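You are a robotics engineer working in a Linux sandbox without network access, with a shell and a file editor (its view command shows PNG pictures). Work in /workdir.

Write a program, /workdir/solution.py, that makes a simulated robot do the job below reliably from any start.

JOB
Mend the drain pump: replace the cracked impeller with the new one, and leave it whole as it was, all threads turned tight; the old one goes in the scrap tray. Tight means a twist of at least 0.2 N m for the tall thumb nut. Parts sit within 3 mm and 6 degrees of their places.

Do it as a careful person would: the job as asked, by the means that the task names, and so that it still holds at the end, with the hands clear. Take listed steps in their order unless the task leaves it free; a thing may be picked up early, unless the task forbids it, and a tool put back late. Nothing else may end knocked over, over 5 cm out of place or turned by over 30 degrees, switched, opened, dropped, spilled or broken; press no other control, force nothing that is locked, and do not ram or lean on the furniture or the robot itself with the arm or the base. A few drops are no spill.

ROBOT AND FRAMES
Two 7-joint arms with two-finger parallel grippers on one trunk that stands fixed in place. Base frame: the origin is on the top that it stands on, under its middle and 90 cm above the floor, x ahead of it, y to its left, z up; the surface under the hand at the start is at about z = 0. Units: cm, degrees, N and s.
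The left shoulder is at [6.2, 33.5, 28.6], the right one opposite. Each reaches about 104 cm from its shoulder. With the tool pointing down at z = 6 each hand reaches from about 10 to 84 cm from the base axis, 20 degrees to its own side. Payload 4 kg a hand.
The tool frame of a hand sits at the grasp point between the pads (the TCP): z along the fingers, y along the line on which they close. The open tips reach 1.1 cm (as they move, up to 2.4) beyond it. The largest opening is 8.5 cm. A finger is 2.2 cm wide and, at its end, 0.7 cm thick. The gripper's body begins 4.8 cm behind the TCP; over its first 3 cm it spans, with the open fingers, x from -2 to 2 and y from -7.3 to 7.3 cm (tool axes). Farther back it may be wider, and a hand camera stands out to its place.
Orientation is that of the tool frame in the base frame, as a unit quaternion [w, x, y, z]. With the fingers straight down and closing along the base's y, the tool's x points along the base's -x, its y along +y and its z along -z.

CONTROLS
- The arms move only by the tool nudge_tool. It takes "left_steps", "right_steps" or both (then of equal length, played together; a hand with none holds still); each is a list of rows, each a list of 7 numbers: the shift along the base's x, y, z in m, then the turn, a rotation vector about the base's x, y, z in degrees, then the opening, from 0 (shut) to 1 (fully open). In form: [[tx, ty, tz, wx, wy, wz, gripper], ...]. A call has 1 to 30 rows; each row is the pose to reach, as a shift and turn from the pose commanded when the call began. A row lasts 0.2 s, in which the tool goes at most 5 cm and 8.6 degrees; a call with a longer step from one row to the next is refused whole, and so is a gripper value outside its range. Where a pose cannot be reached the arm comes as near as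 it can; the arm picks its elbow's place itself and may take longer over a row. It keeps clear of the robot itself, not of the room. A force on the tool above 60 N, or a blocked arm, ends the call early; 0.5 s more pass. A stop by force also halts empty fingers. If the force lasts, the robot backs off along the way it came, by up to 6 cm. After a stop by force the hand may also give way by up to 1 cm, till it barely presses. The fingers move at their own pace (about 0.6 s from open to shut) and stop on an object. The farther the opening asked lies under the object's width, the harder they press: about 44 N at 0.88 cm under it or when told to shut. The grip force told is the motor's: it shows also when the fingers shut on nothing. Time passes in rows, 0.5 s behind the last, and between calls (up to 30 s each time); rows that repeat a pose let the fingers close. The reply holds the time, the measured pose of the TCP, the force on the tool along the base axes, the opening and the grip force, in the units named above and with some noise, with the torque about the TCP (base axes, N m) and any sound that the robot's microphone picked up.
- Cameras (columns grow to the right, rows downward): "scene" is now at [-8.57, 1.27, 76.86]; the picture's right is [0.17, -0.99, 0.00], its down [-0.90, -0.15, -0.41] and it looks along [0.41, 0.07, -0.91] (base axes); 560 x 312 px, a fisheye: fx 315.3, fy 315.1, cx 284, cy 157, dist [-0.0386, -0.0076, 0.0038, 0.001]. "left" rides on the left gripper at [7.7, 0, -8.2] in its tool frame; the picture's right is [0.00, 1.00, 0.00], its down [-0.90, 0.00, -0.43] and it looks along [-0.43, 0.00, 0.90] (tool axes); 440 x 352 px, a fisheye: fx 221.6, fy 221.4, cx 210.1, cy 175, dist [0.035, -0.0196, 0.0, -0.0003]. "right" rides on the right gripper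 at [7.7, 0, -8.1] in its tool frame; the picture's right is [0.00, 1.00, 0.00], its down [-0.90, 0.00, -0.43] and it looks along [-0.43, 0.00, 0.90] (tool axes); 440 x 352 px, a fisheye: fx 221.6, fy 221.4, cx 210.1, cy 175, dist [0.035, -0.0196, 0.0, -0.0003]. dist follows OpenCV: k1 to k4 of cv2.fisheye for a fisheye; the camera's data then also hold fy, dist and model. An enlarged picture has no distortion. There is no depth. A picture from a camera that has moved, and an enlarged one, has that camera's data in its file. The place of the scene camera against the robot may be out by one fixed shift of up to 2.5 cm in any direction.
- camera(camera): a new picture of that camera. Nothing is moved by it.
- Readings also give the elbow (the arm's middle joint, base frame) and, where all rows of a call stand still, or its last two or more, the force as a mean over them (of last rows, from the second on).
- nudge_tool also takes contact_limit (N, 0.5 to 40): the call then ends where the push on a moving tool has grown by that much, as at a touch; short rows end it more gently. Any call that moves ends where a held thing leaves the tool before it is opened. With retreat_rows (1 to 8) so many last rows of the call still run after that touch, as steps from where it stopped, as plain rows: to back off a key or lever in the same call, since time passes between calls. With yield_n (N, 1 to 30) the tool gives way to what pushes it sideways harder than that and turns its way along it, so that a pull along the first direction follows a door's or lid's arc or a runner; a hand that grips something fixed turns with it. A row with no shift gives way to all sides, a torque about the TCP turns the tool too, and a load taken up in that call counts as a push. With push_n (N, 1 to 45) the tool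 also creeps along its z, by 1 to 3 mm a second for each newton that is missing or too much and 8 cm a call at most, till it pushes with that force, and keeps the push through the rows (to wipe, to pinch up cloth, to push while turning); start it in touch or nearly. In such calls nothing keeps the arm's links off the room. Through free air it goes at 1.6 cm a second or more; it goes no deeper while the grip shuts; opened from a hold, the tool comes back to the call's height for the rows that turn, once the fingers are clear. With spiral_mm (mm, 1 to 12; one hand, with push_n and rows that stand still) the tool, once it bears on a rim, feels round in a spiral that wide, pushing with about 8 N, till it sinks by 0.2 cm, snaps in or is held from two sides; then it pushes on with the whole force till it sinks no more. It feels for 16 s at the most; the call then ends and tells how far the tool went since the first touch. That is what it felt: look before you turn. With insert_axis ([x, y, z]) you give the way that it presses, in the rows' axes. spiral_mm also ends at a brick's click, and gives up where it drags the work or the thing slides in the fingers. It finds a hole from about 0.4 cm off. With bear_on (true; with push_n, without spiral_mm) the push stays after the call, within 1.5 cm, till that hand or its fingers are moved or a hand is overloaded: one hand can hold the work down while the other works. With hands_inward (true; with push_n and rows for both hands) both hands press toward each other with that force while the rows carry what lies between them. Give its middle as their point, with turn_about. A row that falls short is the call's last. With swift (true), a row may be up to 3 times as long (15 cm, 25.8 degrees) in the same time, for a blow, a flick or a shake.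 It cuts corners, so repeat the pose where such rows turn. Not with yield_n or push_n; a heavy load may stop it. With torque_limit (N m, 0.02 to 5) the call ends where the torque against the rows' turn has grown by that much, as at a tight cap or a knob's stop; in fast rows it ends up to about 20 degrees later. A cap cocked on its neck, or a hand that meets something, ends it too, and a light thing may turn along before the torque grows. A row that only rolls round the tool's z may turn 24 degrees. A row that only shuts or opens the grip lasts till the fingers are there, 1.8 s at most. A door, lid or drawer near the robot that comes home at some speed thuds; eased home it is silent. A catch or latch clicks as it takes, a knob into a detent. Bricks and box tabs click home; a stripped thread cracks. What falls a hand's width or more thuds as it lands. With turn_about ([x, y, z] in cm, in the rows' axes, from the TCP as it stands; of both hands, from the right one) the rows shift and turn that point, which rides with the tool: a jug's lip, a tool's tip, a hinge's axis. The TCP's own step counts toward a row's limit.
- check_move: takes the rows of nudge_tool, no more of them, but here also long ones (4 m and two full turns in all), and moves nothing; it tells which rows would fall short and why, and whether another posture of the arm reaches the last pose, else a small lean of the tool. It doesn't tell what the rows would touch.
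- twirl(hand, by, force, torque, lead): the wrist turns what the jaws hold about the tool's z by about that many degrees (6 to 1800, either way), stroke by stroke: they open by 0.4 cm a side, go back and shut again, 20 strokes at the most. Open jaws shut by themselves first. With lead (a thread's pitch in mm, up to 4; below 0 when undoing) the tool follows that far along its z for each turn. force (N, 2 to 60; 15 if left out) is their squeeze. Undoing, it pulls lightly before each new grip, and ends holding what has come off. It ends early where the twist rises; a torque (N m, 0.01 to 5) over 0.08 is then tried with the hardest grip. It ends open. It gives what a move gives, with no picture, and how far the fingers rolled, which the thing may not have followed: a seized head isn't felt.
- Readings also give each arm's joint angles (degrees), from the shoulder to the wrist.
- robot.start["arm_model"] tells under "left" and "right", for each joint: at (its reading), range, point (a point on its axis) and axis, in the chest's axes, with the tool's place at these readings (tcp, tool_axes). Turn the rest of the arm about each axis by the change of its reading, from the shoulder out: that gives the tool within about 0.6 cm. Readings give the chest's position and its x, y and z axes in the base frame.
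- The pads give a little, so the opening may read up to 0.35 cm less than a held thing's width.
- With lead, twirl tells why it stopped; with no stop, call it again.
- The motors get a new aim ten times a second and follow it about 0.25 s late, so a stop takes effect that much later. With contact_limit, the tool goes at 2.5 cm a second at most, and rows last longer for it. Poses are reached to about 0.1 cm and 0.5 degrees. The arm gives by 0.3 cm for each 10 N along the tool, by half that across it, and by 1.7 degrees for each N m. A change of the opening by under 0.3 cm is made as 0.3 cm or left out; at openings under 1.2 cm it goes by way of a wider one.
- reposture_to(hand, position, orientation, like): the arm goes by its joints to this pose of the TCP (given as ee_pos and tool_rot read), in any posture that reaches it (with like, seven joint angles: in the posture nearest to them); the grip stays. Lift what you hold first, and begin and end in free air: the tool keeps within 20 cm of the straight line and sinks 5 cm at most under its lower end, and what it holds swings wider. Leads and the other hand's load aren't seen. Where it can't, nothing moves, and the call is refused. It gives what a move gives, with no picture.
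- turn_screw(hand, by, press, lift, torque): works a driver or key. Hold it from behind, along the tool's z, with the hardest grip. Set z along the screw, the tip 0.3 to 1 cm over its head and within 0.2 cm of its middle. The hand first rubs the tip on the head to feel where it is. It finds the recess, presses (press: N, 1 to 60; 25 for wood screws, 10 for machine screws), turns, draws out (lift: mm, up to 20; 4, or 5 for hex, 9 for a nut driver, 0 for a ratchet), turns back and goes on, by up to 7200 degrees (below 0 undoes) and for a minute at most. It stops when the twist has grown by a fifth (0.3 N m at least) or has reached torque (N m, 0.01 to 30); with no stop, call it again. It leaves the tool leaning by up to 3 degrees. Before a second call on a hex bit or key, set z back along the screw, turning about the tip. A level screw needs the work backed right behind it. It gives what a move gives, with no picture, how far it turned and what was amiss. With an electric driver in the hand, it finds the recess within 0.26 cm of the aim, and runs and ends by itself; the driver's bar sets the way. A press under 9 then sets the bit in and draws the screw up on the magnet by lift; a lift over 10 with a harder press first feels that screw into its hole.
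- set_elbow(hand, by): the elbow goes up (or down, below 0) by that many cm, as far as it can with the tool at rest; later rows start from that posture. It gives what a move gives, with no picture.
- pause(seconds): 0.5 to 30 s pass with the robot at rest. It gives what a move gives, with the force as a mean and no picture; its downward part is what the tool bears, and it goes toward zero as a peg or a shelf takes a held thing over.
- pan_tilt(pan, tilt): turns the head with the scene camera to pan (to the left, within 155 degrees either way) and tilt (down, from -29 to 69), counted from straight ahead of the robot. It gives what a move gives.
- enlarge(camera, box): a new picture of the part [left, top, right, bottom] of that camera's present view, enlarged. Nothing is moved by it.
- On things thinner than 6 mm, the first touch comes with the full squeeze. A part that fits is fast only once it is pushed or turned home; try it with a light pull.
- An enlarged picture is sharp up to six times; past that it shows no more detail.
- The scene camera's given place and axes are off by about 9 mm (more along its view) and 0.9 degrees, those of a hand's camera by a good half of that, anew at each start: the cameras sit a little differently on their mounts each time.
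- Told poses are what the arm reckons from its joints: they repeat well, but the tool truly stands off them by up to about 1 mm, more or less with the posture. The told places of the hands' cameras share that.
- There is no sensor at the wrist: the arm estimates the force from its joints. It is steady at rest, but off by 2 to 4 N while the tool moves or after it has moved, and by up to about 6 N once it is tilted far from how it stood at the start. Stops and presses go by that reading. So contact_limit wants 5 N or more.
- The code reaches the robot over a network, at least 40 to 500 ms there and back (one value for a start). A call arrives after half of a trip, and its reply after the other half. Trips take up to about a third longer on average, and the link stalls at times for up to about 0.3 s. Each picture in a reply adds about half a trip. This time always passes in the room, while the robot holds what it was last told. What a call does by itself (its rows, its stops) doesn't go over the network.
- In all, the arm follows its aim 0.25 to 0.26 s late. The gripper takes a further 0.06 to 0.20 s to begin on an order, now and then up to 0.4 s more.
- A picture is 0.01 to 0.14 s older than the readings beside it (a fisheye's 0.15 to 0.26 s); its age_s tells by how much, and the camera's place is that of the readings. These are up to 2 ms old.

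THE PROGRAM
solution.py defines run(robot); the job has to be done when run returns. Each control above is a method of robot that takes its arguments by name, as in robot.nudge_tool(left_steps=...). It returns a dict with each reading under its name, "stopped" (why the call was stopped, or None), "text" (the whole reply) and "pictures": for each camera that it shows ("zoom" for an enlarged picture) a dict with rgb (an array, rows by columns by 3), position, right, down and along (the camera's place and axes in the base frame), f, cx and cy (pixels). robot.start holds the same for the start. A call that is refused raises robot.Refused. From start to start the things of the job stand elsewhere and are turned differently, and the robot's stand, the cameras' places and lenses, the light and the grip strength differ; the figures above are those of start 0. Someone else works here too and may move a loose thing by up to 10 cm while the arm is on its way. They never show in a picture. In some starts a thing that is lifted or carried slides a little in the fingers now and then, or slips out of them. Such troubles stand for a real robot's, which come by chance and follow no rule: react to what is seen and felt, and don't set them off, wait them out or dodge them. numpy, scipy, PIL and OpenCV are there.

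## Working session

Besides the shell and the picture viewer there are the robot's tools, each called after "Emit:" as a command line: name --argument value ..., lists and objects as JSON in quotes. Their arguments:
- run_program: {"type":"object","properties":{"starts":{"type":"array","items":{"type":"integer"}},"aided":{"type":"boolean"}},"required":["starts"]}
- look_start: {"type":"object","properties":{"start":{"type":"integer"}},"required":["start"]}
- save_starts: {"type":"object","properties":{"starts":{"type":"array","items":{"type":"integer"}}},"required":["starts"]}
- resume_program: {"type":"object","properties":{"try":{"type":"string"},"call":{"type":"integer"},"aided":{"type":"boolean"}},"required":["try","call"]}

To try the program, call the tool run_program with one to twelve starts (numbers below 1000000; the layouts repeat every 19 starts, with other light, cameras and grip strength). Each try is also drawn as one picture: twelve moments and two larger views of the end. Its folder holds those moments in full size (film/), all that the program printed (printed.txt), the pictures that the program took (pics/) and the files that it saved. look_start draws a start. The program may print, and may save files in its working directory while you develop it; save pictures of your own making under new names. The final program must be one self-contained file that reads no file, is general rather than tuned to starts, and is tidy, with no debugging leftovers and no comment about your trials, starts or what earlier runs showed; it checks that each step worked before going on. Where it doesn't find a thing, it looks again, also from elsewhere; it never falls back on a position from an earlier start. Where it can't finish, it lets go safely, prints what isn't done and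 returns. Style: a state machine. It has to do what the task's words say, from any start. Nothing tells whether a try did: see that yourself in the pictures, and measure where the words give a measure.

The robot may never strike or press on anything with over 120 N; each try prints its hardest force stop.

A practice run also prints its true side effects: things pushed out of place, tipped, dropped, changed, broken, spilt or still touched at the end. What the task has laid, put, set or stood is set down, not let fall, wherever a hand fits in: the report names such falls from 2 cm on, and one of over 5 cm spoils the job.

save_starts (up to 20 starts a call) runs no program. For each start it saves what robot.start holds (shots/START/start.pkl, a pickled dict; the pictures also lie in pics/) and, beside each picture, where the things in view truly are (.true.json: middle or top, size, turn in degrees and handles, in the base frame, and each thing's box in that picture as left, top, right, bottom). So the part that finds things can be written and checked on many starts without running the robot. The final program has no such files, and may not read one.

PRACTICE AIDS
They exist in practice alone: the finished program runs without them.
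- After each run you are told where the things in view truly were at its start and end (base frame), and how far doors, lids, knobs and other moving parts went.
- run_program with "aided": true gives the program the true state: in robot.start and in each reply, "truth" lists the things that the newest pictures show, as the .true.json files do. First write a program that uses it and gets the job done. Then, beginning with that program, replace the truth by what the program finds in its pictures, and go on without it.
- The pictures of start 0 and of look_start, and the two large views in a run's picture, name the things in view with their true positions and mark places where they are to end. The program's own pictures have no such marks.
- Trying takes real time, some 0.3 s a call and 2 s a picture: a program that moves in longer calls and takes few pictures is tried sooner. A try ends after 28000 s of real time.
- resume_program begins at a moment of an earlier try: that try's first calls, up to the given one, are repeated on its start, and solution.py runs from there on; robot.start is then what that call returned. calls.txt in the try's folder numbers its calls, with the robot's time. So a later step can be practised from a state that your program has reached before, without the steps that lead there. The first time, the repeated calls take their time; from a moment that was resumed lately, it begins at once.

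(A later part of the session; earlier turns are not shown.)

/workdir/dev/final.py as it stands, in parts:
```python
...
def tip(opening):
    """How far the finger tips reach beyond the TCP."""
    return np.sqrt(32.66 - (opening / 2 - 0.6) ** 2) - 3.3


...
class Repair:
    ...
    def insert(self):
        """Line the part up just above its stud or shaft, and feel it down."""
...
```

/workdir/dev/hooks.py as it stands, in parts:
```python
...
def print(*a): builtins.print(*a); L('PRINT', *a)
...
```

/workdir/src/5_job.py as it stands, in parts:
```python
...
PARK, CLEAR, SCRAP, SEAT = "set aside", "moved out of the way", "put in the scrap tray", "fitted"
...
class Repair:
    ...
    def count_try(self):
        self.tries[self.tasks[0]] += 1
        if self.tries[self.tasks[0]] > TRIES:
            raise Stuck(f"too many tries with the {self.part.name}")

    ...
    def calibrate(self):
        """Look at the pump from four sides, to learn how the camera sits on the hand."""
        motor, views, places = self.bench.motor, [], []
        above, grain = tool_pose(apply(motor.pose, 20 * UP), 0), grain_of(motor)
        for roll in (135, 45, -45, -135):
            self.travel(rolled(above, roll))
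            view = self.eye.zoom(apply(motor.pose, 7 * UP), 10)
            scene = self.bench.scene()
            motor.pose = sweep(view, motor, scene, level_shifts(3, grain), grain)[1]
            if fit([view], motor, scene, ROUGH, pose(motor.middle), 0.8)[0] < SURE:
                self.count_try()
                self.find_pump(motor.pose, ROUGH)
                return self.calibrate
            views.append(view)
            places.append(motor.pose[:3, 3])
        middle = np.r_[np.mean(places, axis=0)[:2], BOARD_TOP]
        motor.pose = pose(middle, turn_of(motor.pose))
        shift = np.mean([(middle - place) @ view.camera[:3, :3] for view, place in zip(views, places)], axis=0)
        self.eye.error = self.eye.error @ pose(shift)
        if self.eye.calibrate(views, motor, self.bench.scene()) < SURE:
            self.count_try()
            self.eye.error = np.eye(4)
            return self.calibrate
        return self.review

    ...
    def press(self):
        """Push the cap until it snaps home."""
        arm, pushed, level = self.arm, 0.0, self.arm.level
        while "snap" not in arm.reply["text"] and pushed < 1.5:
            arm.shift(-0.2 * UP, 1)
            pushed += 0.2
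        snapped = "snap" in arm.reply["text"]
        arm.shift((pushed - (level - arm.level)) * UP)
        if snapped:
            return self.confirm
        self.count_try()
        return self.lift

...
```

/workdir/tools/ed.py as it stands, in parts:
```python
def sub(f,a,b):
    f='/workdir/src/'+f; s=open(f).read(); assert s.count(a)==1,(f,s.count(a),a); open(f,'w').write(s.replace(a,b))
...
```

View /tmp/m1.png

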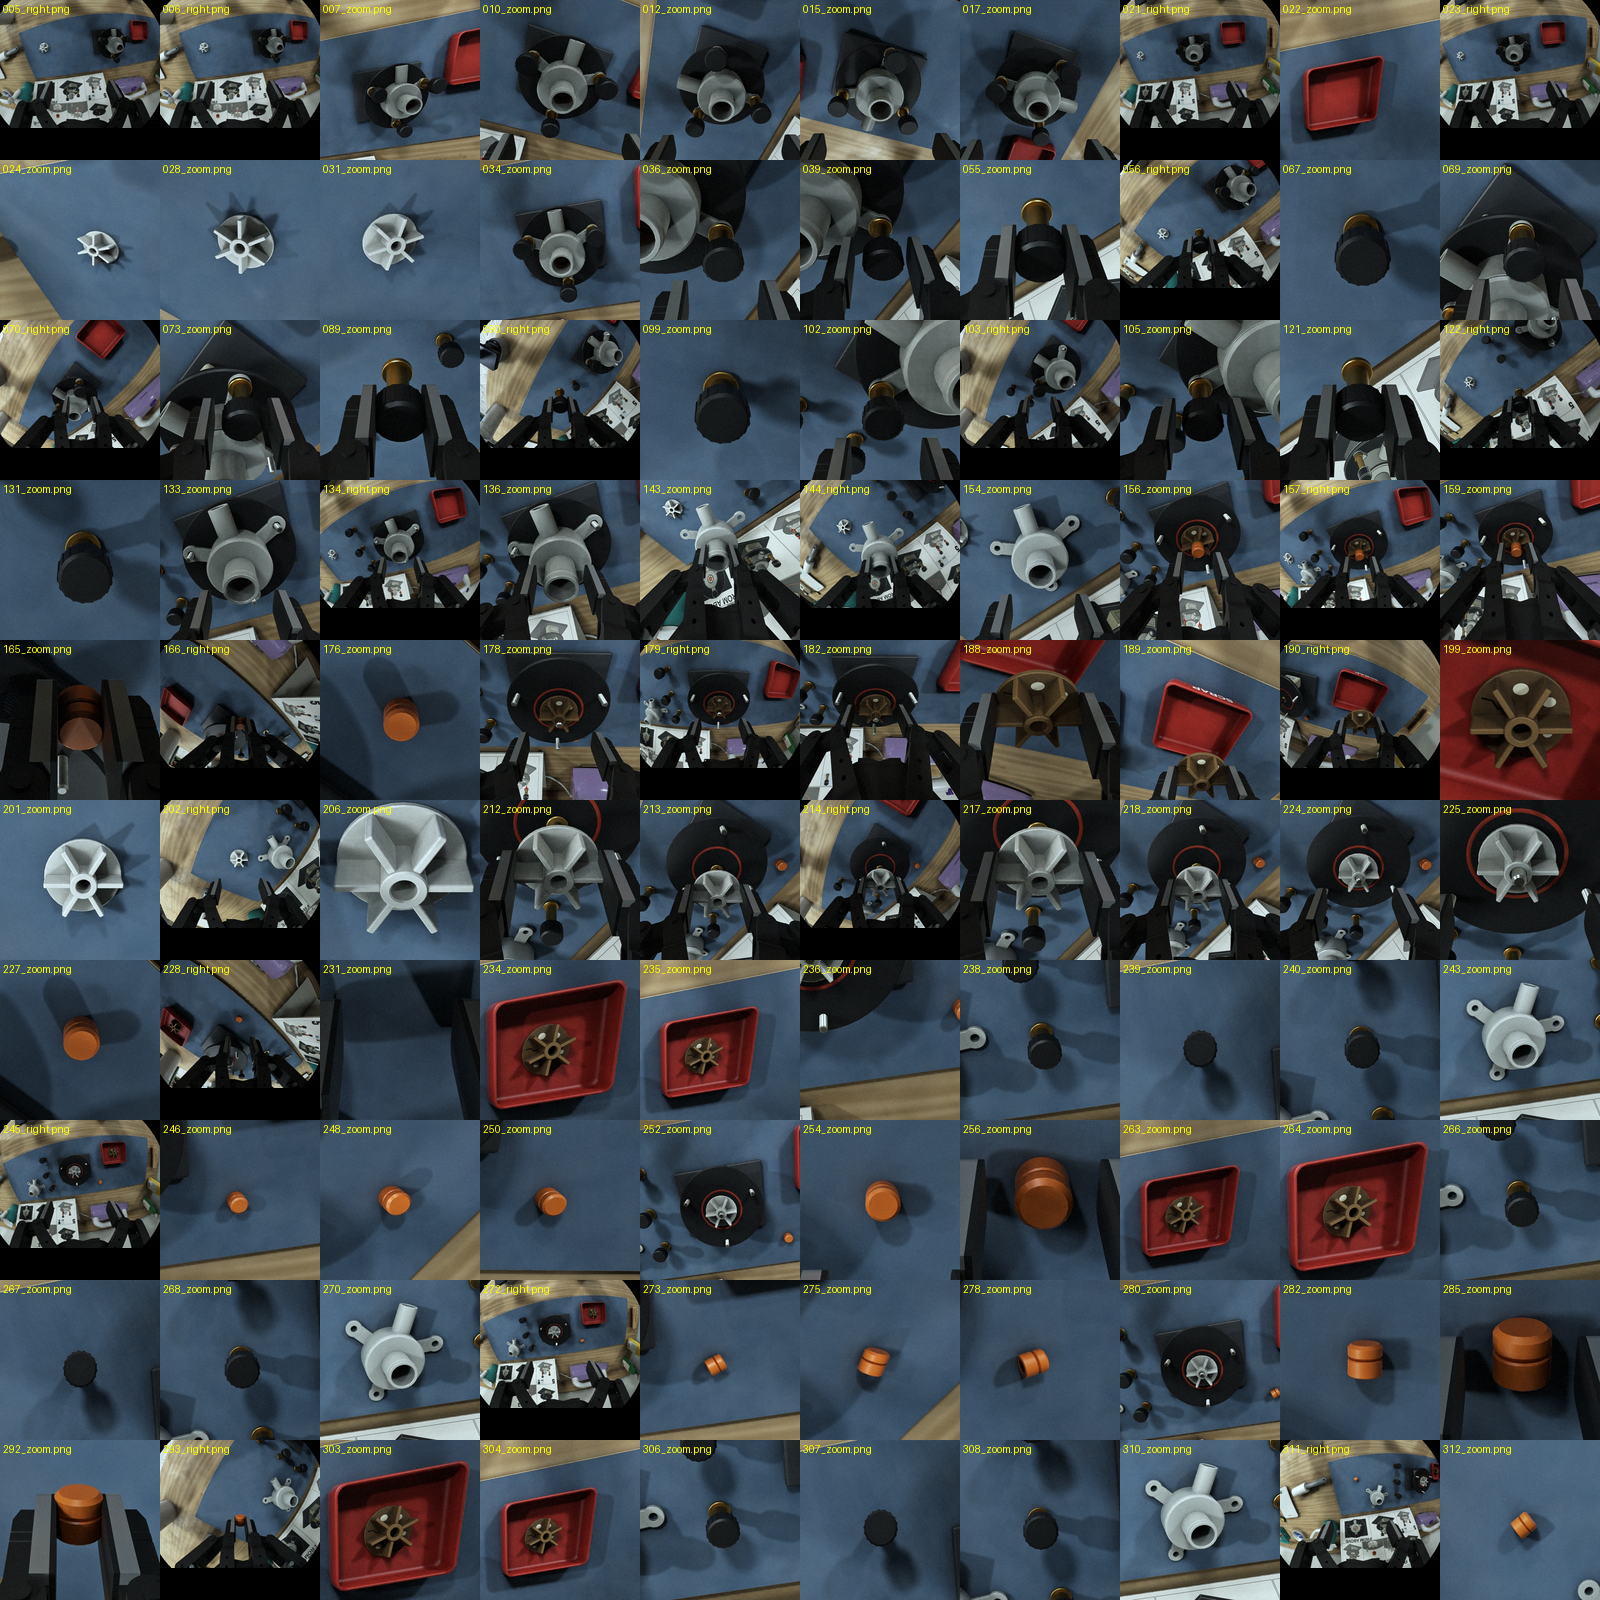

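View /tmp/m2.png

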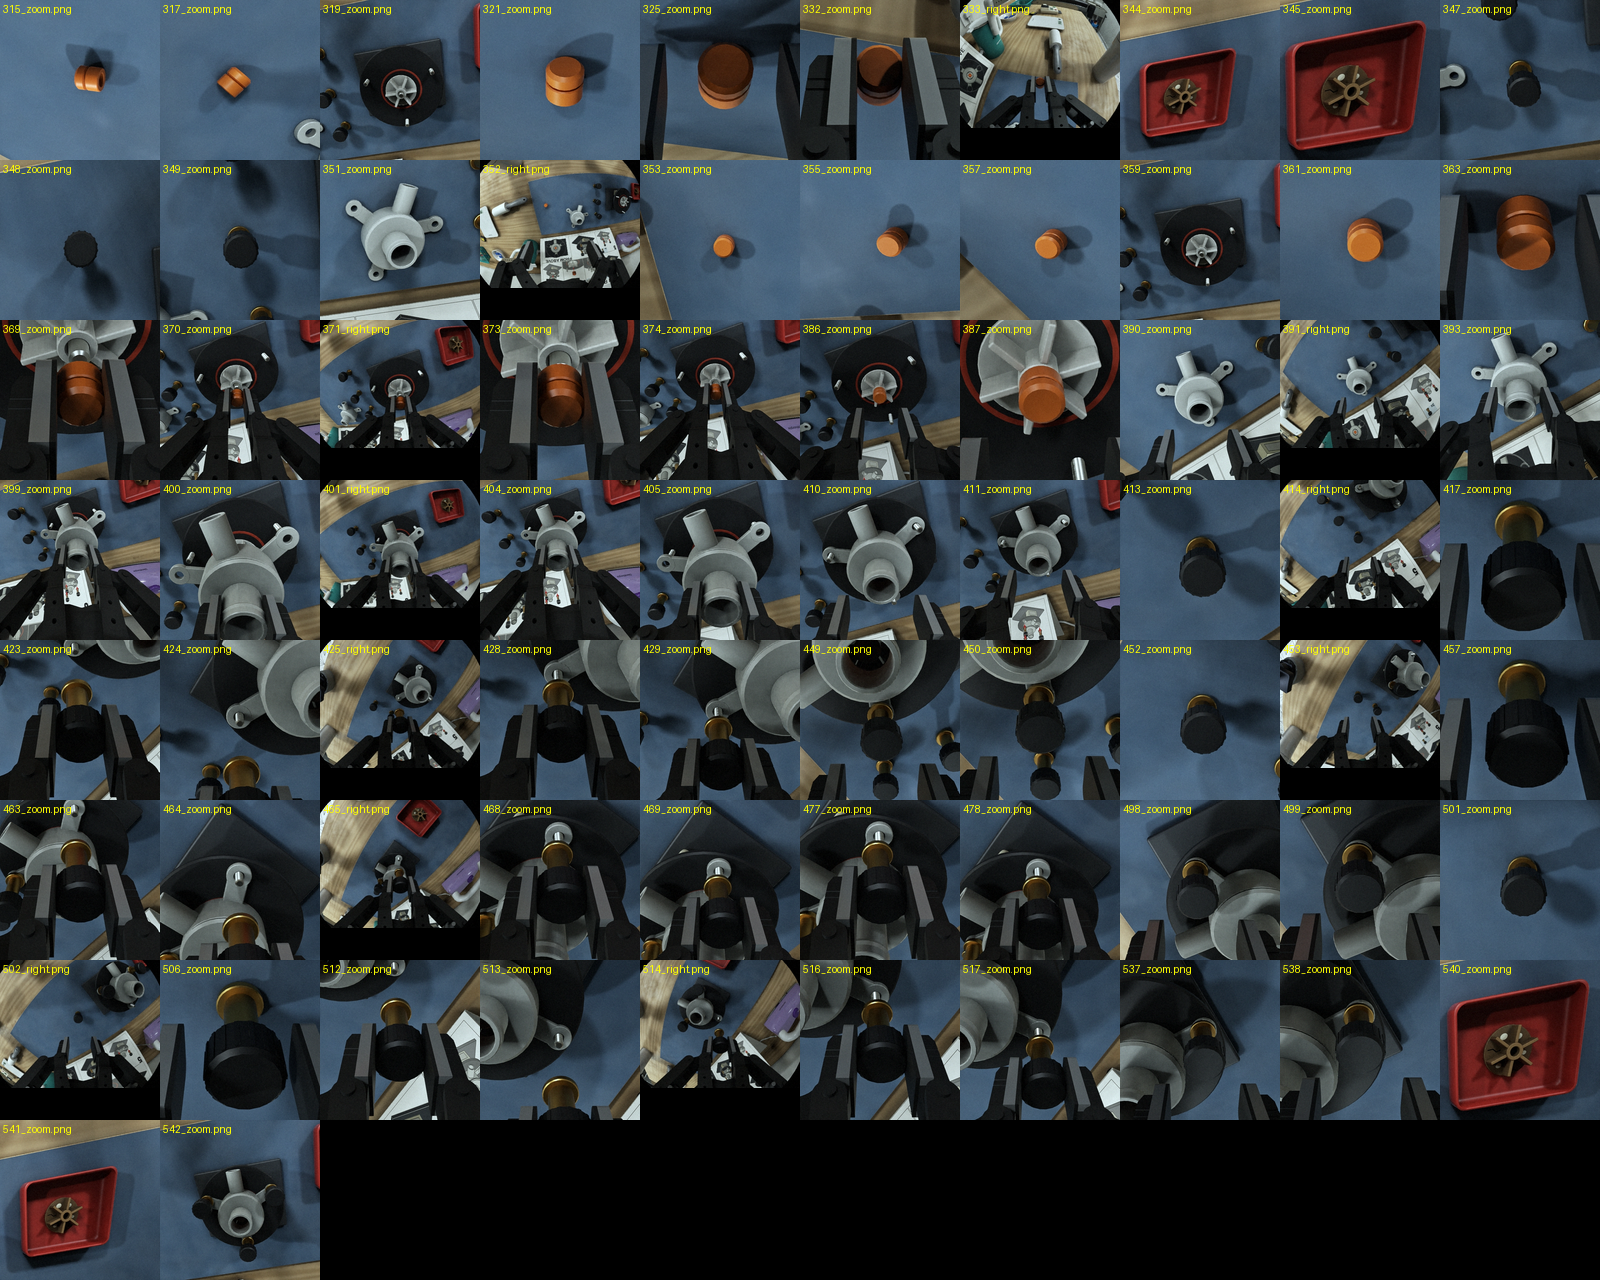

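```bash
cd /workdir && grep -h "see_load shaft cap True" runs/01[5-9]*/log.txt runs/02*/log.txt | sed 's/.*inhand \[\(.*\)\] turn.*planned \[\(.*\)\].*/\1 \2/' | python3 -c "
import sys,numpy as np
A=np.array([[float(x) for x in l.split()] for l in sys.stdin]); A=A[abs(A[:,5]-2.66)<0.05]
print(len(A),np.sort(A[:,2]).round(2))"; python3 -c "
import sys; sys.path.insert(0,'dev')
from final import *
print(tip(1.59),tip(3.2),tip(4.67),tip(6.2))"
```

```text
42 [2.45 2.59 2.59 2.59 2.59 2.6  2.6  2.6  2.6  2.61 2.62 2.62 2.63 2.63
 2.63 2.63 2.63 2.63 2.64 2.64 2.65 2.65 2.66 2.66 2.66 2.66 2.66 2.69
 2.69 2.69 2.7  2.7  2.71 2.71 2.71 2.72 2.72 2.73 2.73 2.75 2.75 2.76]
2.4115650219532654 2.3267219586540797 2.145160695516708 1.8390660630118383
```

```bash
cd /workdir && python3 - <<'E'
import sys; sys.path.insert(0,'tools')
from ed import sub
sub('5_job.py','"""Push the cap until it snaps home."""','"""Push the cap until it snaps home. If it doesn\'t, set it aside to take it anew."""')
sub('5_job.py','''        self.count_try()
        return self.lift
''','''        self.count_try()
        self.goal = PARK
        return self.lift
''')
E
tools/mk.sh final; md5sum solution.py; awk 'length>120' solution.py | wc -l; diff solution.py dev/solution_v8.py; rm -rf src_v9; cp -r src src_v9; cp solution.py dev/solution_v9.py
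```

```text
1513 dev/final.py
35f328873d3e5c2497d1e502bc0a8ca3  solution.py
0
1434c1434
<         """Push the cap until it snaps home. If it doesn't, set it aside to take it anew."""
---
>         """Push the cap until it snaps home."""
1444d1443
<         self.goal = PARK
```

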